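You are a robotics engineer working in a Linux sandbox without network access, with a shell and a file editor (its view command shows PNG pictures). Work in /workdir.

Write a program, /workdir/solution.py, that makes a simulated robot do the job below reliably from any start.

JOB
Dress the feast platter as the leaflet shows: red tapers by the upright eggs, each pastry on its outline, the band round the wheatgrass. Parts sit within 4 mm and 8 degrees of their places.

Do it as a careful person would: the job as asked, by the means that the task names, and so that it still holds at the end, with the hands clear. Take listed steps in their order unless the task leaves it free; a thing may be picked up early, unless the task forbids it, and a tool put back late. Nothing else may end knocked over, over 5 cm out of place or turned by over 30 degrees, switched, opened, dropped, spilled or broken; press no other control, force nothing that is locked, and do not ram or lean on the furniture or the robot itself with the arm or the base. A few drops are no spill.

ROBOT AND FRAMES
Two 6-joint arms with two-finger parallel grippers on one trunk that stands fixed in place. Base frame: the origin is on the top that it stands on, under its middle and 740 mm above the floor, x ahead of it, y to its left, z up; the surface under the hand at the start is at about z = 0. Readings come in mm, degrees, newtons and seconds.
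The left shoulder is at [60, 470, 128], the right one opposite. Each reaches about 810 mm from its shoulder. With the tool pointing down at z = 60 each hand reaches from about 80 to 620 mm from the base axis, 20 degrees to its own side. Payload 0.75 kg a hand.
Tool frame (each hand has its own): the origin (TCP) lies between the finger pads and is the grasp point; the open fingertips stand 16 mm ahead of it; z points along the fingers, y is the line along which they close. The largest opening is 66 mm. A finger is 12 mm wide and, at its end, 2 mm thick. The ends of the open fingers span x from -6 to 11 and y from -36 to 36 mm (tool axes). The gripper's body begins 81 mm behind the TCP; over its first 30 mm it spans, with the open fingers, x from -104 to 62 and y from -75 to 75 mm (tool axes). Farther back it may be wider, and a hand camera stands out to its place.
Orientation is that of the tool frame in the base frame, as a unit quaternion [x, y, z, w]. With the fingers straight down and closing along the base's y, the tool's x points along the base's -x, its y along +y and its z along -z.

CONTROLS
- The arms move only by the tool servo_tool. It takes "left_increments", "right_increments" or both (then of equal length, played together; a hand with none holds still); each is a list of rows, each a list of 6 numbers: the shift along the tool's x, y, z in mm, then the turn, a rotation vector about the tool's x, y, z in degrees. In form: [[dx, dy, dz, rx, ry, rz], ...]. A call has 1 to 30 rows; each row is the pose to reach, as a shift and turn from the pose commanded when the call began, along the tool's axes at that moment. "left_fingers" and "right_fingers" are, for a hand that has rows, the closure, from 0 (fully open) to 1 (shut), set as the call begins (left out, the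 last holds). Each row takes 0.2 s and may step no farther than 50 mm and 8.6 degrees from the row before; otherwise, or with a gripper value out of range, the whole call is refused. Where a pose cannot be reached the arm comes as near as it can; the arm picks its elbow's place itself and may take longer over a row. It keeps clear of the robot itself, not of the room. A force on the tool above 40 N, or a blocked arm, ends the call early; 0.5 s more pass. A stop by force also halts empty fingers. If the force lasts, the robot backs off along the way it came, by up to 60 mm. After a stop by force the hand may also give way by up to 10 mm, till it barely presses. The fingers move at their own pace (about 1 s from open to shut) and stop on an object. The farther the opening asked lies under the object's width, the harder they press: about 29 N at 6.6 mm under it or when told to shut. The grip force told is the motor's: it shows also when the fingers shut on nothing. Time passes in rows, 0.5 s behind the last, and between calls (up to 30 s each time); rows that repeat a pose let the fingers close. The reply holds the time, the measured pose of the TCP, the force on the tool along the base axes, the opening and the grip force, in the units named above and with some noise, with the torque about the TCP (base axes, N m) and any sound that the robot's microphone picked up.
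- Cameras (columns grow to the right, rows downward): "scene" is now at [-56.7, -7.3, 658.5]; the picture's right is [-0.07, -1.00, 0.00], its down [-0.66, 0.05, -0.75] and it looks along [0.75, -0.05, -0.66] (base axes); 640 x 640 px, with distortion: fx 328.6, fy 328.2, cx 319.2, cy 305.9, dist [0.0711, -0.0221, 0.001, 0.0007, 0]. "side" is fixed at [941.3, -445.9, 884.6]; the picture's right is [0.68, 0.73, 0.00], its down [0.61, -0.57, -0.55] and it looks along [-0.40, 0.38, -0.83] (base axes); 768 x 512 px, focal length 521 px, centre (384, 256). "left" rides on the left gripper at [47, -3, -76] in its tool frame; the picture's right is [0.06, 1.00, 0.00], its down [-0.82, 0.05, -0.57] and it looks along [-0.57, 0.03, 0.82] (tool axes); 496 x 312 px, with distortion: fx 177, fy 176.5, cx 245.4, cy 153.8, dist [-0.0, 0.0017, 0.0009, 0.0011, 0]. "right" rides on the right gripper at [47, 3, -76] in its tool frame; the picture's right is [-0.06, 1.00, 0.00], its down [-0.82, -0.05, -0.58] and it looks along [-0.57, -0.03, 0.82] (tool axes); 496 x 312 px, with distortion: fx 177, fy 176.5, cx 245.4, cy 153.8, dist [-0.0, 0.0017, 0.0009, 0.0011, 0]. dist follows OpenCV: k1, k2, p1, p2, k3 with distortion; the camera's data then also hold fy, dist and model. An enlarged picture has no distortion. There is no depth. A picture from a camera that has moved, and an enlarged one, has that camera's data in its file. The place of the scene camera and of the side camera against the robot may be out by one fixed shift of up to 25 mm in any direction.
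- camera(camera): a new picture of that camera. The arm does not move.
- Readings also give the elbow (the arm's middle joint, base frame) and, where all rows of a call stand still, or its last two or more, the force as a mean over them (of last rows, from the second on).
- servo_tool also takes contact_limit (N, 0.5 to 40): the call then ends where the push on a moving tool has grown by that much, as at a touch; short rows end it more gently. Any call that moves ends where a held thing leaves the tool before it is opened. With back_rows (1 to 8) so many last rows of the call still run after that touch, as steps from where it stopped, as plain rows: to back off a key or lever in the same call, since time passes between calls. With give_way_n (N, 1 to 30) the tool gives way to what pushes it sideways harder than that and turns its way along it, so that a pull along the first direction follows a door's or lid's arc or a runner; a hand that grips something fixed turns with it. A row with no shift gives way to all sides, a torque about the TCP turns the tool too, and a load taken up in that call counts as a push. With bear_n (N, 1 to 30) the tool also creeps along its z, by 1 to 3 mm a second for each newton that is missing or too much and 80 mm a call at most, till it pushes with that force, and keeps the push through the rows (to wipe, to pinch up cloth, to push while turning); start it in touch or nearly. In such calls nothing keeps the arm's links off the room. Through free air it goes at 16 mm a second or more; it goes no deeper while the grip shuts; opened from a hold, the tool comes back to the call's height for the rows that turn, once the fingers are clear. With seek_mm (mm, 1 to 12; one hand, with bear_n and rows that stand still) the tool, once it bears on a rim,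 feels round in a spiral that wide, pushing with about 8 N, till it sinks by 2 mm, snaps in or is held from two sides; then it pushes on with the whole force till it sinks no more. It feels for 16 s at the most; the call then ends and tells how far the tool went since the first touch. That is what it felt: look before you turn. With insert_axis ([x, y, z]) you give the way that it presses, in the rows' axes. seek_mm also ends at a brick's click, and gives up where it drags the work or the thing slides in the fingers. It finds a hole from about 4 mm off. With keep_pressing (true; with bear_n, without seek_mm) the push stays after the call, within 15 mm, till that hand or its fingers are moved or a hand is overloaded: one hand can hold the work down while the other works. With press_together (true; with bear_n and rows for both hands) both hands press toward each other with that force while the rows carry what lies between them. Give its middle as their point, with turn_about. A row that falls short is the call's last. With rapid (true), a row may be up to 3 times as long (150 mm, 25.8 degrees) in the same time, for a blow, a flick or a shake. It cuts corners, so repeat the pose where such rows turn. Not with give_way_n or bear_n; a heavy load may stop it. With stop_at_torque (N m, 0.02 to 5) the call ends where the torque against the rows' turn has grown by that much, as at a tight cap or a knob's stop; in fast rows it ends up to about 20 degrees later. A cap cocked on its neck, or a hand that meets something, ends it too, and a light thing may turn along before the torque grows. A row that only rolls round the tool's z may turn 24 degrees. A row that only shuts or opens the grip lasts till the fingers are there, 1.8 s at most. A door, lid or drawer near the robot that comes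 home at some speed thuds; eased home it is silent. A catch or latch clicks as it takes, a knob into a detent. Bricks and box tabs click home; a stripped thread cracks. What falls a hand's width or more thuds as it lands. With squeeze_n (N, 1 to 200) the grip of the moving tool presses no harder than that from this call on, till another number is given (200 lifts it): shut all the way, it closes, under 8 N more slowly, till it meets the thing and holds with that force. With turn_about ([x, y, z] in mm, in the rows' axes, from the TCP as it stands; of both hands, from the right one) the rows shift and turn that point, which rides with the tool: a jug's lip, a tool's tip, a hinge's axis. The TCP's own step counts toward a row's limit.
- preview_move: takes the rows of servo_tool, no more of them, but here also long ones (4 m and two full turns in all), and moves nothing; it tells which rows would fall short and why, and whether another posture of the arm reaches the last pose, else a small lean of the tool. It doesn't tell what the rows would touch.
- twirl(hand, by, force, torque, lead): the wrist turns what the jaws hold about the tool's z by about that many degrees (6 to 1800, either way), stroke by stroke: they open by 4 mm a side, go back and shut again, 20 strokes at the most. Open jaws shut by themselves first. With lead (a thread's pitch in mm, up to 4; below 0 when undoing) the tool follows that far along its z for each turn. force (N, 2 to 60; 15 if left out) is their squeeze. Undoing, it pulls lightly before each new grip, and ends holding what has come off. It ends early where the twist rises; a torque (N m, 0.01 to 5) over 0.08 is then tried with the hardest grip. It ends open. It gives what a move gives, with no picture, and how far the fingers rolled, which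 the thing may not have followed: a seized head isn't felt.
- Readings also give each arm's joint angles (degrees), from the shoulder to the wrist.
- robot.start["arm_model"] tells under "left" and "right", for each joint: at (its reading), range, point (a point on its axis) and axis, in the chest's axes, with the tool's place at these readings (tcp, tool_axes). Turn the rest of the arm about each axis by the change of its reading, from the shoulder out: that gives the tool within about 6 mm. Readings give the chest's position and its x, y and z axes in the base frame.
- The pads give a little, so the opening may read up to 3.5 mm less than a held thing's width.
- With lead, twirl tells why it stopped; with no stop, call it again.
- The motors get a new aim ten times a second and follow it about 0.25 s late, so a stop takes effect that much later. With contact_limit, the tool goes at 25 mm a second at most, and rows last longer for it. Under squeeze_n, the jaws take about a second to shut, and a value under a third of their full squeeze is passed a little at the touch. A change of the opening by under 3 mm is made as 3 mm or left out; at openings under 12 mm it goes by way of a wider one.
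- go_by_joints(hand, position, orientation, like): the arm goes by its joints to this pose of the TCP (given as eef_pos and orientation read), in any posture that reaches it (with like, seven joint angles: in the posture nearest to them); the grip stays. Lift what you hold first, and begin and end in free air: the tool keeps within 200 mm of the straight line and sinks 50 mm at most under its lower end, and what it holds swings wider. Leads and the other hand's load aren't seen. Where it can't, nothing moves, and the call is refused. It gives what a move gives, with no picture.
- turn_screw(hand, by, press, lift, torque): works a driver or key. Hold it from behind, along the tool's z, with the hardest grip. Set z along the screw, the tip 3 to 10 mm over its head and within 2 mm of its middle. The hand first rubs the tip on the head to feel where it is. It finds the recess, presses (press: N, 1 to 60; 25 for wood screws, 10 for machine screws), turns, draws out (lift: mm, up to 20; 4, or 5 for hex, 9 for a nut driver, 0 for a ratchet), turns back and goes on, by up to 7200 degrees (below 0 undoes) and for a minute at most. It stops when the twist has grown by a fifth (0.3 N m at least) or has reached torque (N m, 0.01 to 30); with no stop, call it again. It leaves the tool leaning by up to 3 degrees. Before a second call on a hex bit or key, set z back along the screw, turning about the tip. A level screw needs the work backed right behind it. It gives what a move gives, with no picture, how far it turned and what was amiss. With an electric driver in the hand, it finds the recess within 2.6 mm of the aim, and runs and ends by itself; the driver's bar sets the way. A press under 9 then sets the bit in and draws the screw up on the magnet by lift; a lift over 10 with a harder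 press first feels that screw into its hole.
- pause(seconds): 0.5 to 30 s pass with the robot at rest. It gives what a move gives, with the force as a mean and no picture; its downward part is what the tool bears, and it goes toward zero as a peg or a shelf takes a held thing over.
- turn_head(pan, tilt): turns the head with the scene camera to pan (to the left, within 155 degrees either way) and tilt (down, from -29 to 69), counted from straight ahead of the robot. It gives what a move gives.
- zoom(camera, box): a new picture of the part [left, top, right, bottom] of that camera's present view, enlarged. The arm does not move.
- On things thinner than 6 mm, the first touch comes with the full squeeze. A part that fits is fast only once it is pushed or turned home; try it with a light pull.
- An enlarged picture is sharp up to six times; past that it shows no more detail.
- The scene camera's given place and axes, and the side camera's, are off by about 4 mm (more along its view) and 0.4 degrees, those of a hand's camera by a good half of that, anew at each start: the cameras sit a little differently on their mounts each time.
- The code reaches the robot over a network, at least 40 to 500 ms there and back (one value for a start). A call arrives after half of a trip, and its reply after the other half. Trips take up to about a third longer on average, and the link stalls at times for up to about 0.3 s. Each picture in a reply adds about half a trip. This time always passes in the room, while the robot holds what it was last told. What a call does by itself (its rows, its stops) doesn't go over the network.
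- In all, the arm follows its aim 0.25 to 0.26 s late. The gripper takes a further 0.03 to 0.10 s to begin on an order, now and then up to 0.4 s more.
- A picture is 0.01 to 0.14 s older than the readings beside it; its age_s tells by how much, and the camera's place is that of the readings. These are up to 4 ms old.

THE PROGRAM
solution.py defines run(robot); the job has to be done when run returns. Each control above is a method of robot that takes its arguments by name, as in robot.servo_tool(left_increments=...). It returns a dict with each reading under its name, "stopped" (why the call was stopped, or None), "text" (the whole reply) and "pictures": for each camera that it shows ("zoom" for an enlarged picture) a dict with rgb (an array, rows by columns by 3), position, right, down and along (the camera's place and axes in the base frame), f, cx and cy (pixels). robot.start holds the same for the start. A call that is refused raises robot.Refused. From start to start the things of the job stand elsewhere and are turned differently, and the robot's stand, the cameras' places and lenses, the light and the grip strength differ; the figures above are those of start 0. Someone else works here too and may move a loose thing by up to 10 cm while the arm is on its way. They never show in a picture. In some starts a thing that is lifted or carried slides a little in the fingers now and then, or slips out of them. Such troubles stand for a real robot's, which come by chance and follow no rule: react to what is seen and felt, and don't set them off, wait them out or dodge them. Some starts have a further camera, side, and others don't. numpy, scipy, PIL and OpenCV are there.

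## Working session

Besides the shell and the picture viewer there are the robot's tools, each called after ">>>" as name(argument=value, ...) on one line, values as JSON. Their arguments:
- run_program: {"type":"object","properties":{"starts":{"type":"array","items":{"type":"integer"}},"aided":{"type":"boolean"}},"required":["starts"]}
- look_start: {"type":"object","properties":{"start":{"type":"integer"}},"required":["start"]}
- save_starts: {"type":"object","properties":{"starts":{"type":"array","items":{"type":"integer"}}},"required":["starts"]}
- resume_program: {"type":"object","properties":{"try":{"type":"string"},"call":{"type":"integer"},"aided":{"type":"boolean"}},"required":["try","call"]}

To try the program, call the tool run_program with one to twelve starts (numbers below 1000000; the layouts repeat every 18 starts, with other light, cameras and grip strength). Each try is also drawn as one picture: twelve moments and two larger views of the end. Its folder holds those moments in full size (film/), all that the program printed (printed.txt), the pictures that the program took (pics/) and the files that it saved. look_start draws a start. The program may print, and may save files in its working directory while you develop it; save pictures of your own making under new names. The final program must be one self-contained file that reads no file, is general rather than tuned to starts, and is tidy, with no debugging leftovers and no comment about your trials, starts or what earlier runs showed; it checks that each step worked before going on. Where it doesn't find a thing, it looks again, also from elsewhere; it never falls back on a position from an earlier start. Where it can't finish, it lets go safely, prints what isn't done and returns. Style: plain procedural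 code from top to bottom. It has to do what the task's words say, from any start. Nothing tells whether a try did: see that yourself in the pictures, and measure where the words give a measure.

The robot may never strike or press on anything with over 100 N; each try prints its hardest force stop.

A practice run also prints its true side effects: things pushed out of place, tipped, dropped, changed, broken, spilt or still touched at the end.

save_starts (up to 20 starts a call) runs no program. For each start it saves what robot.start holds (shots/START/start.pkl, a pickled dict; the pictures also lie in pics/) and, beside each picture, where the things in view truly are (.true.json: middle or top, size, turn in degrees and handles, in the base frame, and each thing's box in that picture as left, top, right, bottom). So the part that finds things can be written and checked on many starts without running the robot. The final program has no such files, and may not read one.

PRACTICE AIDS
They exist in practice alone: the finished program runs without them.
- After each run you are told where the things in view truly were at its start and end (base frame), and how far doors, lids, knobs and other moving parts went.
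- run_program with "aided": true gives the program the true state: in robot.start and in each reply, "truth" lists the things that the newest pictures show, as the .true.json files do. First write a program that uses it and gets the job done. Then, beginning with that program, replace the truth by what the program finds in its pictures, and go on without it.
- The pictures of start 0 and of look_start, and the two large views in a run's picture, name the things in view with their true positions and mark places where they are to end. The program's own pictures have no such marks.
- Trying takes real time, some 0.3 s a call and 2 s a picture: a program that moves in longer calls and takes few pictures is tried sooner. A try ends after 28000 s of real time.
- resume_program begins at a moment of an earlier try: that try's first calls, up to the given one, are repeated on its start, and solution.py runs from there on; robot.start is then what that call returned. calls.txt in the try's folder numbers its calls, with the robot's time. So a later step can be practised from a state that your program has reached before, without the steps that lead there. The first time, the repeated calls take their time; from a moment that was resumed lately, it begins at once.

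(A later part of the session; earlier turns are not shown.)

```bash
cd /workdir && cat src/p3b_fit.py src/p4_move.py
```

```text
# ---------------------------------------------------------------- fitting outlines

STEP = np.array([0.2, 0.3, 0.3, 0.2, 0, -0.2, -0.3, -0.3, -0.2])


def outline(view, pose, piece, count):
    """Points round a part's outline in the picture, with their pixels and outward normals."""
    points = apply(pose, piece["points"])
    pixels = project(view, points)
    if piece["normals"] is not None:
        ahead = np.cross(piece["facing"], piece["normals"]) @ pose[:3, :3].T
        return points, pixels, unit((project(view, points + 0.2 * ahead) - pixels)[:, ::-1] * [-1, 1])
    order = cv2.convexHull(pixels.astype(np.float32), returnPoints=False)[:, 0]
    order = np.r_[order, order[0]]
    sides = np.diff(pixels[order], axis=0)
    run = np.r_[0, np.cumsum(norm(sides, axis=1) + 1e-6)]
    along = (np.arange(count) + 0.5) / count * run[-1]
    k = np.searchsorted(run, along) - 1
    share = ((along - run[k]) / (run[k + 1] - run[k]))[:, None]
    rim = points[order[k]] * (1 - share) + points[order[k + 1]] * share
    return rim, project(view, rim), unit(sides[k, ::-1] * [1, -1])


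def middle_of(kind, pose):
    return apply(pose, KINDS[kind]["middle"])


def sort_of(kind):
    """What a thing is, whichever way up it lies."""
    return KINDS[kind].get("sort", kind)


def look_alike(kind, other):
    """Whether the other thing makes this one's outline hard to tell, even from behind it."""
    theirs, mine = KINDS[other]["parts"], KINDS[kind]["parts"]
    return kind in LOOSE and (theirs[0]["tint"] is mine[0]["tint"] if theirs else other in ("socket", "ring"))


def blockers(view, kind, pose, others, alike=True):
    """Faces of the bodies that may hide a thing from the camera, with or without those that look like it."""
    eye, found = view["pose"][:3, 3], list(view["arms"])
    ray = middle_of(kind, pose) - eye
    for other in others:
        its_pose, towards = other["pose"], middle_of(other["kind"], other["pose"]) - eye
        scale = min(1, 0.6 * norm(ray) / norm(towards)) if alike and look_alike(kind, other["kind"]) else 1
        nearest = ray * np.clip(scale * towards @ ray / (ray @ ray), 0, 1)
        if norm(scale * towards - nearest) < KINDS[kind]["radius"] + KINDS[other["kind"]]["radius"]:
            its_pose = frame(eye, scale * np.eye(3)) @ frame(-eye) @ its_pose
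            found += [planes @ inv(its_pose) for planes in KINDS[other["kind"]]["hulls"]]
    return found


def behind(eye, points, bodies):
    """Which points lie behind one of the convex bodies, seen from the eye."""
    covered = np.zeros(len(points), bool)
    for planes in bodies:
        start, end = planes[:, :3] @ eye + planes[:, 3], points @ planes[:, :3].T + planes[:, 3]
        crossing = start / np.where(np.abs(start - end) < 1e-9, 1e-9, start - end)
        enter = np.where(start > 0, np.where(end > 0, 1.0, crossing), 0).max(1)
        covered |= enter < np.where((start <= 0) & (end > 0), crossing, 1).min(1)
    return covered


def hidden(view, points, bodies):
    pixels = project(view, points)
    outside = np.any((pixels < 3) | (pixels > np.array(view["image"].shape[1::-1]) - 3), 1)
    return outside | behind(view["pose"][:3, 3], points, bodies)


def find_edges(view, pose, piece, reach, bodies):
    """Look across a part's outline, within reach mm, for the place where its tint falls off."""
    rim, pixels, normals = outline(view, pose, piece, piece["count"])
    scale, reach = view["f"] / norm(rim.mean(0) - view["pose"][:3, 3]), min(reach, 2 * piece["depth"] ** 1.6)
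    width = max(0.9 / scale, 0.4 + 0.12 * reach)
    offsets = np.arange(-reach - 1.7 * width, reach + 1.8 * width, width / 3) * scale
    lines = pixels[:, None] + normals[:, None] * offsets[:, None]
    colours = sum(sample(view["image"], lines + k * normals[:, None, ::-1] * [1, -1]) for k in (-1.2, 0, 1.2)) / 3
    values = piece["tint"](np.nan_to_num(colours)) + 0 * colours[..., 0]
    steps, contrast = (np.nan_to_num(sliding_window_view(row, 9, 1) @ STEP) for row in (values, colours))
    steps *= ramp(norm(contrast, axis=-1), 4, 14)
    nearness = 1 / (1 + 0.5 * (offsets[4:-4] / (reach * scale)) ** 2)
    found, strength, _ = peak_offset(steps * nearness, offsets[4:-4])
    shown = piece["normals"] is None or unit(view["pose"][:3, 3] - rim) @ pose[:3, :3] @ piece["facing"] > 0.15
    clear = ~hidden(view, rim, bodies) & shown
    return dict(points=apply(inv(pose), rim), pixels=pixels + normals * found[:, None], normals=normals, clear=clear,
                strength=clear * ramp(strength, 0.1, 0.45), scale=np.full(len(rim), scale))


def all_edges(view, pose, parts, reach, bodies):
    edges = [find_edges(view, pose, piece, reach, bodies) for piece in parts]
    return dict({key: np.concatenate([edge[key] for edge in edges]) for key in edges[0]},
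                view={key: view[key] for key in ("camera", "pose", "f", "centre")})


def edge_errors(edges, pose):
    """How far, in mm, the outline at this pose lies from the edges found."""
    return np.sum((project(edges["view"], apply(pose, edges["points"])) - edges["pixels"]) * edges["normals"],
                  1) / edges["scale"]


def agreement(edges, pose):
    """The share of the visible outline that the picture bears out."""
    return np.sum(edges["strength"] * ramp(np.abs(edge_errors(edges, pose)), 1.2, 0.15)) / max(edges["clear"].sum(), 1)


def colouring(view, kind, pose, others):
    """How far the picture shows the thing's colours inside its outline."""
    shares, bodies = [], blockers(view, kind, pose, others, False)
    for points, tint in KINDS[kind]["skin"]:
        points = apply(pose, points)
        points = points[~hidden(view, points, bodies)]
        shares += [np.mean(tint(sample(view["image"], project(view, points))))] if len(points) > 2 else []
    return min(shares, default=1.0)


def height_over_ground(kind, pose):
    points = apply(pose, KINDS[kind]["body"])
    return np.min(points[:, 2] - ground(points))


def belief(kind, guess, doubt, axes=np.eye(3), resting=False):
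    """What is expected of a pose before looking: a function that gives its surprise."""
    def surprise(pose):
        tilt = (pose[:3, :3] @ guess[:3, :3].T)[[2, 0, 1, 1, 2, 0], [1, 2, 0, 2, 0, 1]]
        change = np.r_[(middle_of(kind, pose) - middle_of(kind, guess)) @ axes, 28.65 * (tilt[:3] - tilt[3:]) @ axes]
        return np.r_[change / doubt, [height_over_ground(kind, pose) / 0.4] if resting else []]
    return surprise


def adjust(kind, pose, sightings, surprise, reach, slack=(0.01,)):
    """The pose that best meets the edges of one or more pictures.

    Each picture may be shifted by its slack, and may show the thing a little stouter or thinner.
    """
    drift, centre = np.zeros((len(sightings), 4)), frame(KINDS[kind]["middle"])
    spread = np.c_[slack, slack, slack, np.full(len(slack), 0.4)]
    weight = np.concatenate([edges["strength"] / (0.3 + 1.2 / edges["scale"]) ** 2 for edges in sightings])
    for _ in range(2 * len(sightings)):
        def misfit(change):
            trial, drifts = pose @ centre @ from_row(change[:6]) @ inv(centre), drift + change[6:].reshape(-1, 4)
            errors = [edge_errors(edges, frame(off[:3]) @ trial) + off[3] for edges, off in zip(sightings, drifts)]
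            return np.concatenate(errors + [surprise(trial), (drifts / spread).ravel()])
        error, slope = jacobian(misfit, 6 + drift.size)
        trust = np.r_[weight / (1 + (2.5 * error[:len(weight)] / reach) ** 2) ** 2, np.ones(len(error) - len(weight))]
        change = -np.linalg.solve(slope.T @ (slope * trust[:, None]), slope.T @ (trust * error))
        pose, drift = pose @ centre @ from_row(change[:6]) @ inv(centre), drift + change[6:].reshape(-1, 4)
    return pose


def straightened(view, points, grain, border):
    """The picture round the points at grain mm a pixel; the scene camera's as if it looked straight down."""
    pose = frame(view["pose"][:3, 3]) @ turn("x", 180) if view["camera"] == "scene" else view["pose"]
    small = dict(pose=pose, f=np.median(apply(inv(pose), points)[:, 2]) / grain, centre=np.zeros(2))
    pixels = np.clip(project(small, points), -2 * small["f"], 2 * small["f"])
    small["centre"] = border - pixels.min(0)
    grid = np.stack(np.meshgrid(*[np.arange(int(size) + 2 * border) + 0.5 for size in np.ptp(pixels, axis=0)]), -1)
    blur = 0.4 * grain * view["f"] / norm(points.mean(0) - pose[:3, 3])
    return dict(small, image=sample(cv2.GaussianBlur(view["image"], (0, 0), blur),
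                                    project(view, pose[:3, 3] + 100 * rays(small, grid))))


def candidates(view, parts, poses, span, grain, taken=()):
    """Shift each rough pose about by span mm to where the picture resembles the thing; best first."""
    spots, half = np.array([apply(pose, parts[0]["points"].mean(0)) for pose in poses]), int(span / grain)
    small = straightened(view, np.vstack([apply(pose, piece["points"]) for pose in poses for piece in parts]),
                         grain, half + 12)
    image = small["image"]
    free = np.ones(image.shape[:2], np.float32)
    for other in taken:
        for piece in KINDS[other["kind"]]["parts"]:
            if piece["normals"] is None and piece["tint"] is not not_red:
                cv2.fillConvexPoly(free, np.int32(outline(small, other["pose"], piece, 32)[1]), np.nan)
    windows = [sliding_window_view(np.pad(piece["tint"](np.nan_to_num(image)) * free + 0 * image[..., 0], half,
                                          constant_values=np.nan), (2 * half + 1,) * 2) for piece in parts]
    found = []
    for pose, spot in zip(poses, spots):
        score, count = 0, 0
        for piece, window in zip(parts, windows):
            _, pixels, normals = outline(small, pose, piece, piece["count"] // 2)
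            inner, outer = (np.clip(np.int32(pixels + way * piece["depth"] / grain * normals), 0,
                                    np.array(image.shape[1::-1]) - 1).T for way in (-1, 1))
            steps = np.clip(window[inner[1], inner[0]] - window[outer[1], outer[0]], -0.5, 0.5)
            score, count = score + np.nansum(steps, 0), count + len(pixels)
        for row, column in np.argwhere((score == cv2.dilate(score, np.ones((9, 9)))) & (score > 0.06 * count)):
            there = at_height(small, project(small, spot) + [column - half, row - half], spot[2])
            found.append((score[row, column] / count, frame(there - spot) @ pose))
    return [pose for _, pose in sorted(found, key=lambda item: -item[0])]


def sight(view, kind, guesses, span, expect, others, parts=None):
    """Fit a thing to one picture from the best of some guesses; expect gives the belief that goes with a guess."""
    parts = parts or KINDS[kind]["parts"]
    bodies = blockers(view, kind, guesses[0], others)
    rough = span and candidates(view, parts, guesses, span, min(piece["depth"] for piece in parts) / 1.6)
    best = dict(kind=kind, agreement=0.0, view=view)
    for pose in (rough or guesses[:1])[:3]:
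        surprise = expect(pose)
        for reach in (4, 2.5, 1.5, 1.2):
            edges = all_edges(view, pose, parts, reach, bodies)
            pose = adjust(kind, pose, [edges], surprise, reach)
        if agreement(edges, pose) >= best["agreement"]:
            best.update(pose=pose, agreement=agreement(edges, pose), edges=edges, visible=edges["clear"].mean(),
                        colouring=colouring(view, kind, pose, others))
        if best["agreement"] > 0.8:
            break
    return best


# ---------------------------------------------------------------- keeping clear

def faces(corners):
    return np.unique(ConvexHull(corners).equations.round(3), axis=0)


PAD = np.array([3.0, 0, 12])
FINGER = np.vstack([box(xs, ys, [z]) for z, xs, ys in (
    (16, (-2, 9), (0, 2.5)), (-20, (-15, 17), (3.3, 18.5)), (-50, (-27, 29), (6, 27.5)), (-81, (-24, 24), (6, 29)))])
BODY = [box((-38, 32), (-75, 75), (-104, -80)), box((-114, -38), (-23, 23), (-141, -91)),
        box((32, 62), (-14, 14), (-94, -71)), box((-42, 26), (-30, 30), (-225, -104))]
FINGER_FACES, BODY_FACES = faces(FINGER), [faces(part) for part in BODY]
FOREARM_FACES = faces(box((-42, 42), (-42, 42), (-35, 335)))
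FINGER_EDGES = np.vstack([FINGER[:4] + (FINGER[4:8] - FINGER[:4]) * t for t in np.linspace(0, 1, 7)] + [FINGER[8:]])


def depth(points, planes):
    """Distance from a convex body, below nought inside it."""
    return np.max(points @ planes[:, :3].T + planes[:, 3], -1)


def gripper_bodies(pose, gap):
    return ([FINGER_FACES @ inv(pose @ np.diag([1, side, 1, 1]) @ shift(y=gap / 2)) for side in (1, -1)]
            + [planes @ inv(pose) for planes in BODY_FACES])


def arm_bodies(camera):
    """Faces of the parts of the arms that may be in this camera's way."""
    if camera != "scene":
        return gripper_bodies(tool(camera), ARM[camera]["gap"])[:2]
    bodies = []
    for hand in HANDS:
        elbow = ARM[hand]["base"] @ links(hand, ARM[hand]["q"] + ARM[hand]["offsets"])[2]
        bodies += gripper_bodies(tool(hand), ARM[hand]["gap"]) + [FOREARM_FACES @ inv(elbow)]
    return bodies


def near(balls, points, reach):
    low, high = points.min(0) - reach, points.max(0) + reach
    return balls[np.all((balls[:, :3] + balls[:, 3:] > low) & (balls[:, :3] - balls[:, 3:] < high), 1)]


def hand_room(pose, opening, balls):
    """Least distance from the gripper to the balls, and its least height above the ground."""
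    local = (balls[:, :3] - pose[:3, 3]) @ pose[:3, :3]
    close = (np.abs(local[:, 1]) < 100 + balls[:, 3]) & (np.abs(local[:, 0] + 25) < 115 + balls[:, 3])
    local, radius = local[close], balls[close, 3]
    low = local[:, 2] > -105 - radius
    folded = np.c_[local[low, 0], np.abs(local[low, 1]) - opening / 2, local[low, 2]]
    room = np.min(depth(folded, FINGER_FACES) - radius[low], initial=25)
    high = local[:, 2] < -45 + radius
    for planes in BODY_FACES:
        room = np.min(depth(local[high], planes) - radius[high] - 2, initial=room)
    edge = FINGER_EDGES + [0, opening / 2, 0]
    points = apply(pose, np.vstack([edge, edge * [1, -1, 1], *BODY]))
    return room, np.min(points[:, 2] - ground(points, 3))


def arm_room(hand, q, balls):
    """Least distance from the upper arm, elbow and forearm to the balls."""
    parts = [ARM[hand]["base"] @ part for part in links(hand, q + ARM[hand]["offsets"])]
    spine = np.vstack([apply(parts[1], [[0, 0, z] for z in (180, 240, 300)]),
                       apply(parts[2], [[0, 0, z] for z in range(0, 301, 30)])])
    balls = near(balls, spine, 70)
    return np.min(norm(spine[:, None] - balls[:, :3], axis=-1) - balls[:, 3] - 45, initial=25)


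def load_room(pose, load, balls):
    """Least distance from a carried thing, given as balls in the tool frame, to the balls and the ground."""
    centres = apply(pose, load[:, :3])
    balls = near(balls, centres, 25 + load[:, 3].max())
    gaps = norm(centres[:, None] - balls[:, :3], axis=-1) - balls[:, 3] - load[:, 3:]
    return min(np.min(gaps, initial=25), np.min(centres[:, 2] - load[:, 3] - ground(centres, 8)))


def room_at(hand, q, opening, balls, load=None):
    pose = tool_at(hand, q)
    room = min(*hand_room(pose, opening, balls), arm_room(hand, q, balls) + 6)
    return room if load is None else min(room, load_room(pose, load, balls))


def within_reach(hand, pose):
    """The pose, drawn towards the shoulder as far as needed to keep the elbow bent."""
    for _ in range(60):
        q = joints_for(hand, pose)
        if min(q[2], q[2] + ARM[hand]["offsets"][2]) > JOINT_LOW[2] - 2:
            break
        wrist = pose[:3, 3] - HAND_LENGTH * pose[:3, 2] - SHOULDER[hand]
        pose = frame(-2 * unit(wrist * [1, 1, 0])) @ pose
    return pose


def lifted(hand, pose, height):
    return within_reach(hand, shift(z=max(0.0, height - pose[2, 3])) @ pose)


def swing(hand, start, end, height, pace, bow):
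    """Postures of an eased move by the joints, the tool kept at or above the height and bowed to one side."""
    a, b = joints_for(hand, start), joints_for(hand, end)
    steps = tool_at(hand, a + (b - a) * np.linspace(0, 1, 9)[:, None])
    steps = np.array([to_row(inv(p) @ q) for p, q in zip(steps, steps[1:])])
    count = 1 + int(11 * max(norm(steps[:, :3], axis=1).max() / pace, norm(steps[:, 3:], axis=1).max() / 7.5)
                    + 2 * abs(bow) / pace)
    shares, aside = np.arange(1, count + 1) / count, bow * unit(np.cross([0, 0, 1], end[:3, 3] - start[:3, 3]))
    path = []
    for share in shares - 0.06 * np.sin(2 * np.pi * shares):
        plain = a + (b - a) * share
        bowed = frame(aside * np.sin(np.pi * share ** 1.5)) @ tool_at(hand, plain)
        raised = joints_for(hand, lifted(hand, bowed, height))
        path.append(allowed(raised if np.abs(raised - plain).max() < 40 else plain))
    return path


def route(hand, goal, opening, balls, load):
    """Up, across and down to the goal, no higher than needed; nothing where no way is clear.

    A load goes round things rather than over them.
    """
    start, pace = tool(hand), 40 if load is None else 30
    ends = min(room_at(hand, q, opening, balls, load) for q in (ARM[hand]["q"], joints_for(hand, goal)))
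    ways = itertools.product(np.arange(min(start[2, 3], goal[2, 3]), 330, 12), (12, 7),
                             [0] if load is None else (0, -35, 35, -70, 70, -105, 105))
    for height, needed, bow in sorted(ways, key=lambda way: way[0] - (12 if load is None else 4) * way[1] + abs(way[2]) / 6):
        above, over = lifted(hand, start, height), lifted(hand, goal, height)
        rise = line(hand, start, above, 20) if height > start[2, 3] + 1 else []
        across = swing(hand, above, over, height, pace, bow)
        sink = line(hand, over, goal, 15) if height > goal[2, 3] + 1 else []
        corners = [ARM[hand]["q"], *rise][-1:] + across
        finer = [(a + b) / 2 for a, b in zip(corners, across)] + across
        if (np.abs(np.diff(corners, axis=0)).max() < (16 if bow else 90)
                and all(room_at(hand, q, opening, balls, load) > needed for q in finer)
                and all(room_at(hand, q, opening, balls, load) > min(ends - 2, 4) for q in rise + sink)):
            return rise + rise[-1:] + across + across[-1:] * bool(sink) + sink
    return None


def travel(robot, hand, goal, opening=None, must=True):
    """Take the hand, with what it holds, to the goal by a clear way."""
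    arm = ARM[hand]
    options = {} if opening is None else {hand + "_fingers": closure(opening)}
    for _ in range(3):
        held = arm["held"]
        load = None if held is None else placed_balls(held["kind"], held["in_hand"])
        path = route(hand, goal, max(arm["gap"], opening or 0), obstacles(), load)
        if path is None:
            break
        stopped = drive(robot, {hand: path}, **options)
        if not stopped:
            return True
        if held is not None and ("held thing" in stopped or not holding(hand)):
            raise Trouble(f"the {held['kind']} slipped out")
        anchor(robot, hand)
    if must:
        raise Trouble(f"the {hand} hand found no clear way")
    return False
```

```bash
cd /workdir && cat src/p3c_world.py
```

```text
# ---------------------------------------------------------------- keeping track of the table

STRIPS = (-570, -430, -290, -150, -10, 110, 230, 360, 480)
FLAT = np.cos(np.radians(5))
# For a thing in a fitting: how high it sits, the height on it at which it is held, and its play there.
SEATS = {("egg", "cup"): (3.3, 25, 4), ("egg", "ring"): (2, 25, 0.6), ("band", "pot"): (36, 0, 2.5),
         ("pot", "collar"): (0, 3, 0.5), ("red taper", "socket"): (0, 7, 0.4), ("yellow taper", "socket"): (0, 7, 0.4)}
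LIKENESS = {"pot": 0.27, "red taper": 0.5, "yellow taper": 0.47, "band": 0.36, "egg": 0.5, "pakhlava": 0.45,
            "shekerbura": 0.42, "platter": 0.4, **dict.fromkeys(FALLEN, 0.57), "upturned shekerbura": 0.62}


def ground(points, margin=0.0):
    """Height of the table, board or platter under the points."""
    height = np.where(norm(points[..., :2] - WORLD["platter"][:2, 3], axis=-1) < 163 + margin, FLOOR, 0.0)
    for board in WORLD["boards"]:
        inside = np.all(np.abs((points - board[:3, 3]) @ board[:3, :2]) < BOARD_HALF + margin, -1)
        height = np.where(inside, BOARD_TOP, height)
    return height


def on_platter(pose, platter=None):
    return norm(pose[:2, 3] - (WORLD["platter"] if platter is None else platter)[:2, 3]) < 160


def scenery(*but):
    """All that stands on the table, but for the given things and those in a hand."""
    platter = WORLD["platter"]
    fittings = ([dict(kind="platter", pose=platter), dict(kind="collar", pose=platter)]
                + [dict(kind="ring", pose=platter @ turn("z", a) @ shift(122)) for a in (60, 180, 300)]
                + [dict(kind="socket", pose=platter @ turn("z", a) @ shift(65)) for a in range(0, 360, 60)])
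    but += tuple(ARM[hand]["held"] for hand in HANDS)
    return [thing for thing in WORLD["fixed"] + fittings + WORLD["things"] if not any(thing is one for one in but)]


def obstacles(*but):
    return np.vstack([placed_balls(thing["kind"], thing["pose"]) for thing in scenery(*but)])


def seat(kind, pose):
    """Where the thing sits in a fitting: its point that is held there, where that belongs, and the play."""
    for other in scenery() if kind == "egg" or pose[2, 2] > 0.9 else ():
        if (kind, other["kind"]) in SEATS:
            height, held_at, play = SEATS[kind, other["kind"]]
            place = apply(other["pose"], [0, 0, height + held_at])
            if norm((apply(pose, [0, 0, held_at]) - place)[:2]) < (8 if kind == "pot" else 13):
                return [0, 0, held_at], place, play
    return None


def sunk_in(kind, pose, others):
    """How deep a thing at this pose would lie in each of the balls."""
    mine = placed_balls(kind, pose)
    return np.max(mine[:, 3:] + others[:, 3] - norm(mine[:, None, :3] - others[:, :3], axis=-1), 0)


def downhill(kind, pose):
    """The way that a pastry slopes off a board's edge or off another thing, or nothing where it lies flat."""
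    if kind not in PASTRIES:
        return None
    ring, place = circle(38, 0, 36), pose[:3, 3]
    heights = ground(ring + place)
    if np.ptp(heights) > 5:
        return heading(-heights @ ring)
    props = near(obstacles(*[thing for thing in WORLD["things"] if norm(thing["pose"][:3, 3] - place) < 20]),
                 place[None], 40)
    props = props[sunk_in(kind, shift(*place[:2], heights.max()) @ turn("z", heading(pose[:3, 0])), props) > 4]
    return heading(place - props[:, :3].mean(0)) if len(props) else None


def resting(kind, pose):
    if downhill(kind, pose) is not None:
        level = min(ground(pose[:3, 3] + circle(38, 0, 36)), key=lambda height: abs(height - pose[2, 3]))
        return shift(*pose[:2, 3], level) @ turn("z", heading(pose[:3, 0])) if pose[2, 2] > FLAT else pose
    fitting = seat(kind, pose)
    return shift(z=fitting[1][2] - apply(pose, fitting[0])[2] if fitting else -height_over_ground(kind, pose)) @ pose


def slid(view, kind, pose, rise):
    """The pose that lies so much higher and looks the same from this camera."""
    ray = middle_of(kind, pose) - view["pose"][:3, 3]
    return frame(ray * rise / min(ray[2], -1)) @ pose


def set_down(view, kind, pose):
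    for _ in range(2):
        pose = slid(view, kind, pose, resting(kind, pose)[2, 3] - pose[2, 3])
    return resting(kind, pose)


def flat_sight(view, kind, guesses, span, others=(), parts=None):
    return sight(view, kind, guesses, span, lambda pose: belief(kind, pose, [9, 9, 0.01, 0.01, 0.01, 4]), others, parts)


def find_furniture(robot):
    """Find the leaflet's stand and both boards, and with them the holders, cups, tea things and the table's edge."""
    found = []
    for kind, x, y, yaws in (("leaflet", 290, 0, range(-30, 31, 2)), ("board", 490, 290, range(-10, 11)),
                             ("board", 490, -350, range(-10, 11))):
        for span in (110, 220):
            view = look(robot, "scene", around((x - 100 * (kind == "leaflet"), y), 150 + span))
            seen = flat_sight(view, kind, [shift(x, y) @ turn("z", yaw) for yaw in yaws], span, found[:1])
            if seen["agreement"] > 0.25:
                break
        else:
            raise Trouble(f"the {kind} was not found")
        found.append(seen)
    leaflet, left, right = (seen["pose"] for seen in found)
    WORLD["boards"] = [left, right]
    WORLD.setdefault("edge", min(left[0, 3], right[0, 3]) + 230)
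    WORLD["fixed"] = ([dict(kind="leaflet", pose=leaflet), WORLD.setdefault("tea", dict(kind="tea things", pose=left))]
                      + [dict(kind="cup", pose=right @ shift(100, y, BOARD_TOP)) for y in (-78, 0, 78)]
                      + [dict(kind="holder", pose=right @ shift(x, y - 1, BOARD_TOP))
                         for x in (-114, -61) for y in (-75, 0, 75)])


def leanings(view, kind, pose):
    """The pose, or for a pastry by a board's edge or on another thing the ways that it may lie there."""
    way, found = downhill(kind, pose), []
    if way is None:
        return [pose]
    level = frame(pose[:3, 3]) @ turn("z", heading(pose[:3, 0]))
    heights, askew = ground(pose[:3, 3] + circle(38, 0, 36)), wrap(way - heading(WORLD["boards"][0][:3, 0]), 90)
    if np.ptp(heights) > 5:
        slopes = itertools.product((way - askew, way)[:1 + (abs(askew) > 12)], (9, 18, 27), [0])
        slopes = [(0, 0, BOARD_TOP), (0, 0, 0), *slopes]
    else:
        lowest = float(ground(pose[:3, 3] + apply(turn("z", way), [20, 0, 0])))
        slopes = [(0, 0, lowest), *itertools.product((way - 25, way + 25), (14, 27, 40), [lowest])]
    for way, tilt, lowest in slopes:
        lean = spun(kind, level, [tilt], turn("z", way)[:3, :3], "y")[0]
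        lean = slid(view, kind, lean, lowest - apply(lean, KINDS[kind]["body"])[:, 2].min())
        if (ground(lean[:3, 3], 3 if lowest > FLOOR else -5) > FLOOR) == (lowest > FLOOR):
            found.append(lean)
    return found or [pose]


def resting_belief(kind, pose):
    """What is expected of a thing that rests somewhere about this pose."""
    if downhill(kind, pose) is not None:
        return belief(kind, pose, [8, 8, 0.4, 1.5, 1.5, 15] if pose[2, 2] > FLAT else [8, 8, 1.5, 4, 4, 15])
    if seat(kind, pose):
        (point, place, play), rough = seat(kind, pose), belief(kind, pose, [8, 8, 8, 4, 4, 15])
        return lambda trial: np.r_[rough(trial), (apply(trial, point) - place) / [play, play, 0.7]]
    tilt = 1.0 if pose[2, 2] > 0.999 and not on_platter(pose) else 4.0
    return belief(kind, pose, [8, 8, 8, tilt, tilt, 15], resting=True)


def resting_sight(view, kind, guesses, span, others):
    return sight(view, kind, [set_down(view, kind, guess) for guess in guesses], span,
                 lambda pose: resting_belief(kind, set_down(view, kind, pose)), others)


def convincing(seen, share=1.0, visible=0.25):
    return seen["agreement"] > share * LIKENESS[seen["kind"]] and seen["visible"] > visible and seen["colouring"] > 0.5


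def spun(kind, pose, angles, axes=np.eye(3), axis="z"):
    """The pose turned about its middle by each of the angles."""
    pivot = frame(middle_of(kind, pose), axes)
    return [pivot @ turn(axis, angle) @ inv(pivot) @ pose for angle in angles]


def attitudes(kind, fallen):
    """The ways a thing may rest."""
    if kind in PASTRIES:
        return [turn("z", yaw) for yaw in range(0, 180 if kind == "pakhlava" else 360, 15)]
    lying = [turn("z", yaw) @ turn("y", {"egg": 101, "pot": 97}.get(kind, 90))
             for yaw in range(0, 360, 10 if "taper" in kind else 20)]
    return [np.eye(4)] + lying * (fallen or kind == "egg")


def missing(kind):
    return KINDS[sort_of(kind)]["count"] - sum(sort_of(thing["kind"]) == sort_of(kind) for thing in WORLD["things"])


def overlaps(kind, pose, allowed):
    """Whether a thing at this pose would lie inside one that is known."""
    return any(sunk_in(kind, pose, placed_balls(other["kind"], other["pose"])).max() > allowed
               for other in WORLD["things"]
               if norm(other["pose"][:3, 3] - pose[:3, 3]) < 130 and {kind, other["kind"]} != {"pot", "band"})


def framed(view, kind, pose):
    return not hidden(view, apply(pose, KINDS[kind]["body"]), []).any()


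def admit(seen):
    """Add a sighting to the things known, unless it is weak, lies where nothing can or has proved false before."""
    kind, pose = seen["kind"], seen["pose"]
    false = any(kind == its and norm(middle_of(kind, pose) - place) < 9 for its, place in WORLD["mirages"])
    share = 1.1 if kind == "shekerbura" else 1.0 if on_platter(pose) else 0.82
    weak = not convincing(seen, share + 0.3 * ramp(seen["visible"], 0.6, 0.25))
    beyond = middle_of(kind, pose)[0] > WORLD["edge"] + 15 or abs(pose[1, 3]) > 620
    if not missing(kind) or weak or false or beyond or overlaps(kind, pose, 5.5):
        return False
    WORLD["things"].append(seen)
    return True


def rough_poses(view, kind, centres, fallen):
    """Where near the centres the picture roughly resembles a thing of this kind; best first."""
    tint = KINDS[kind]["parts"][0]["tint"]
    level = [shift(z=7 - apply(pose, KINDS[kind]["body"])[:, 2].min()) @ pose for pose in attitudes(kind, fallen)]
    poses = [frame([*centre, 0] - middle_of(kind, pose) * [1, 1, 0]) @ pose for centre in centres for pose in level]
    rough = candidates(view, [piece for piece in KINDS[kind]["parts"] if piece["normals"] is None], poses, 65, 1.5,
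                       [thing for thing in WORLD["things"] if KINDS[thing["kind"]]["parts"][0]["tint"] is tint])
    return [pose for pose in rough[:400] if framed(view, kind, pose)]


def search(view, kind, centres, fallen):
    """Add the things of this kind that show near the centres and are not known yet."""
    forms = [kind] + [form for form in FALLEN if fallen and WORLD["doubt"] >= 1 and sort_of(form) == kind]
    for form in forms:
        rough, failures = rough_poses(view, form, centres, fallen) if missing(kind) else [], 0
        while rough and missing(kind) and failures < (4 if form == kind else 2):
            alike = [norm(middle_of(form, pose) - middle_of(form, rough[0])) < 14 for pose in rough]
            here, rough = list(itertools.compress(rough, alike)), [pose for pose, same in zip(rough, alike) if not same]
            if overlaps(form, here[0], 8 if len(forms) == 1 else 16):
                continue
            if kind in PASTRIES:
                tries = [(its, spun(its, lean, range(0, 180 if its == "pakhlava" else 360, 6), lean[:3, :3]), 13)
                         for its in forms for lean in leanings(view, its, here[0])]
            else:
                tries = [(kind, spun(kind, pose, (0, -7, 7)), 5) for upright in (True, False)
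                         for pose in [pose for pose in here if (pose[2, 2] > 0.7) == upright][:2]]
            sightings = [resting_sight(view, *trial, scenery()) for trial in tries]
            failures += not admit(max(sightings, key=lambda seen: seen["agreement"] + 0.12 * seen["pose"][2, 2]
                                      - LIKENESS[seen["kind"]]))


def forget(thing):
    WORLD["things"] = [other for other in WORLD["things"] if other is not thing]


def distrust(thing):
    """Forget the thing, and do not take what shows there for it again."""
    forget(thing)
    WORLD["mirages"].append((thing["kind"], middle_of(thing["kind"], thing["pose"])))
    raise Trouble(f"the {thing['kind']} is not as it seemed")


def recheck(view):
    """Confirm, follow or forget each known thing that the picture should show.

    What was once seen to sit in its fitting on the platter stays there as long as its colours show.
    """
    for thing in [thing for thing in scenery() if sort_of(thing["kind"]) in LOOSE]:
        kind, pose, others = thing["kind"], thing["pose"], scenery(thing)
        bodies = blockers(view, kind, pose, others)
        edges = framed(view, kind, pose) and all_edges(view, pose, KINDS[kind]["parts"], 1.2, bodies)
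        if not edges or edges["clear"].mean() < 0.3:
            continue
        borne, thing["view"] = agreement(edges, pose), view
        shows = on_platter(pose) and colouring(view, kind, pose, others) > 0.5
        if borne < 1.3 * LIKENESS[kind] and not (shows and thing.get("seated")):
            seen = resting_sight(view, kind, spun(kind, pose, (0, -6, 6)), 8, others)
            if convincing(seen, 0.9) and seen["agreement"] > borne + 0.12:
                thing.update(seen)
            elif borne < 0.55 * LIKENESS[kind] and edges["clear"].mean() > 0.45 and not (shows and in_place(thing)):
                forget(thing)
        thing["seated"] = kind not in PASTRIES and in_place(thing)


def move_platter(pose):
    for thing in scenery():
        if sort_of(thing["kind"]) in LOOSE and on_platter(thing["pose"]):
            thing["pose"] = pose @ inv(WORLD["platter"]) @ thing["pose"]
    WORLD["platter"] = pose


def find_platter(robot, wide=True):
    """Follow the platter, with what lies on it; returns the picture, or nothing where it is not found nearby."""
    for span, yaws in ((10, (0, -3, 3)), (140, range(-56, 57, 4)))[:1 + wide]:
        for _ in range(2):
            before = WORLD["platter"]
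            view = look(robot, "scene", around(before[:3, 3], 165 + span, 0, 60))
            others = [thing for thing in scenery() if thing["kind"] != "platter"]
            seen = flat_sight(view, "platter", spun("platter", before, yaws), span, others)
            if seen["agreement"] < LIKENESS["platter"] * (0.6 if span > 10 else 1):
                break
            move_platter(shift(*seen["pose"][:2, 3], FLOOR) @ turn("z", heading(seen["pose"][:3, 0])))
            if span == 10:
                return view
            span, yaws = 10, (0, -3, 3)
    if wide:
        raise Trouble("the platter was not found")
    return None


def survey(robot, everywhere=False):
    """Check the platter and the side of the table that is worked from next; look all over for whatever is missing."""
    views, boards = {}, WORLD["edge"] - 222

    def strip(x, y):
        if (x, y) not in views:
            views[x, y] = look(robot, "scene", box([x - 200, x + 200], [y - 105, y + 105], [0, 100]))
            recheck(views[x, y])
        return views[x, y]

    view = find_platter(robot)
    recheck(view)
    for kind, slot in open_slots(filter(missing, LOOSE)):
        admit(resting_sight(view, kind, [WORLD["platter"] @ slot], 0, scenery()))
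    for thing in WORLD["things"]:
        if not on_platter(thing["pose"]) and (everywhere or sort_of(thing["kind"]) in next_step()):
            x = boards + (35 if thing["pose"][0, 3] > boards - 135 else -130)
            strip(x, min(STRIPS, key=lambda y: abs(y - thing["pose"][1, 3]) - 60 * ((x, y) in views)))
    for (x, fallen), kind in itertools.product(((35, False), (-130, False), (35, True), (-130, True)), LOOSE):
        home = 300 if KINDS[kind]["hand"] == "left" else -350
        for y in sorted(STRIPS, key=lambda y: abs(y - home)):
            if missing(kind) and abs(y - home) < 500 and (everywhere or kind in next_step() or x > 0 and not fallen):
                search(strip(boards + x, y), kind, box(boards + x + np.array([-150, -40, 70, 170]), [y - 40, y + 40],
                                                       [0])[:, :2], fallen)


def look_around(robot, kind):
    """Search from above with the hands' cameras for what the scene camera does not show."""
    home = 300 if KINDS[kind]["hand"] == "left" else -350
    for y, x in itertools.product(sorted(range(-460, 430, 220), key=lambda y: abs(y - home))[:4], (120, -100)):
        hand, spot = HANDS[y < 0], np.array([WORLD["home"][0, 3] + x, y, 0])
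        outward = unit((spot - SHOULDER[hand]) * [1, 1, 0])
        above = within_reach(hand, pointing_down(spot - 130 * outward + [0, 0, 210], heading(outward)))
        if missing(kind) and travel(robot, hand, above, must=False):
            search(look(robot, hand, around(spot, 150)), kind, box(*(spot[:2, None] + [-55, 55]), [0])[:, :2], True)
            travel(robot, hand, PARK[hand])


def inspect(robot, hand, thing):
    """Refine a resting thing's pose with the hand's camera; trouble where it is not there."""
    kind, pose, others = thing["kind"], thing["pose"], scenery(thing)
    view = look(robot, hand, around(middle_of(kind, pose), KINDS[kind]["radius"] + 8, 0, 2 * middle_of(kind, pose)[2]))
    families = [spun(kind, lean, (0, -6, 6)) for way in spun(kind, pose, (0, 180)[:1 + (kind in PASTRIES[1:])])
                for lean in leanings(thing["view"], kind, way)]
    if kind == "egg":
        ways = [set_down(thing["view"], kind, frame(middle_of(kind, pose) - middle_of(kind, way)) @ way)
                for way in attitudes(kind, True)]
        families += [ways[:1], ways[1:]]
    best = (-np.inf, None, None)
    for guesses in families:
        close = resting_sight(view, kind, guesses, 9, others)
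        far = resting_sight(thing["view"], kind, [close["pose"]], 9, others)
        apart = norm(middle_of(kind, close["pose"]) - middle_of(kind, far["pose"]))
        score = close["agreement"] + far["agreement"] - apart / 12
        if convincing(close, 0.85) and apart < 7 and score > best[0]:
            best = (score, close, far)
    if best[1] is None:
        distrust(thing)
    thing["pose"] = merged(kind, [seen for seen in best[1:] if convincing(seen, 0.85)],
                           resting_belief(kind, resting(kind, best[1]["pose"])), hand)


def merged(kind, sightings, surprise, trusted):
    """One pose from the sightings of a hand's camera and of the scene camera, true to the trusted one."""
    slack = [0.25 if seen["view"]["camera"] == trusted else 0.8 for seen in sightings]
    pose = sightings[0]["pose"]
    for reach in (12, 4, 2):
        pose = adjust(kind, pose, [seen["edges"] for seen in sightings], surprise, reach, slack)
    return pose


FIRM, SLACK = [1, 0.7, 1, 1, 1.2, 1.5], [3, 1, 3, 2, 6, 3]


def sight_held(view, kind, poses, span, doubt, grip):
    return sight(view, kind, poses, span, lambda rough: belief(kind, rough, doubt, grip[:3, :3]), scenery())


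def support(sightings):
    """The share of all visible outline that the pictures bear out."""
    return np.average([seen["agreement"] for seen in sightings], weights=[seen["visible"] + 0.01 for seen in sightings])


def has_slid(robot, hand, measure):
    """Look whether the held thing has moved in the fingers and, if asked, measure how it sits there."""
    thing, grip = ARM[hand]["held"], tool(hand)
    kind, pose, pivot = thing["kind"], grip @ thing["in_hand"], grip @ frame(PAD)
    span = middle_of(kind, pose) + (KINDS[kind]["radius"] + 6) * box(*[(-0.8, 0.8)] * 3)
    views = [look(robot, camera, span) for camera in (("scene",) if kind == "pot" else (hand, "scene")[:1 + measure])]
    sightings, slid = [sight_held(view, kind, [pose], 0, FIRM, grip) for view in views], False
    if support(sightings) < 1.3 * LIKENESS[kind] and sightings[0]["visible"] > 0.3:
        guesses = [pivot @ turn("y", angle) @ inv(pivot) @ pose for angle in sorted(range(-42, 43, 6), key=abs)]
        guesses += spun(kind, pose, range(-48, 49, 6), pose[:3, :3]) if kind in PASTRIES else []
        first = max((sight_held(views[0], kind, guesses[:count], reach, SLACK, grip) for count, reach in ((3, 5), (99, 16))),
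                    key=lambda seen: seen["agreement"] * min(seen["visible"], sightings[0]["visible"]))
        again = [first] + [sight_held(view, kind, [first["pose"]], 5, SLACK, grip) for view in views[1:]]
        if convincing(first, 0.85) and support(again) > support(sightings) + (0.12 if measure else 0.28):
            sightings, slid = again, True
    sightings = [seen for seen in sightings if convincing(seen, 0.7, 0.15)]
    if sightings and measure:
        pose = merged(kind, sightings, belief(kind, pose, SLACK if slid else FIRM, grip[:3, :3]), "scene")
    thing["pose"], thing["in_hand"] = pose, inv(grip) @ pose
    return slid
```

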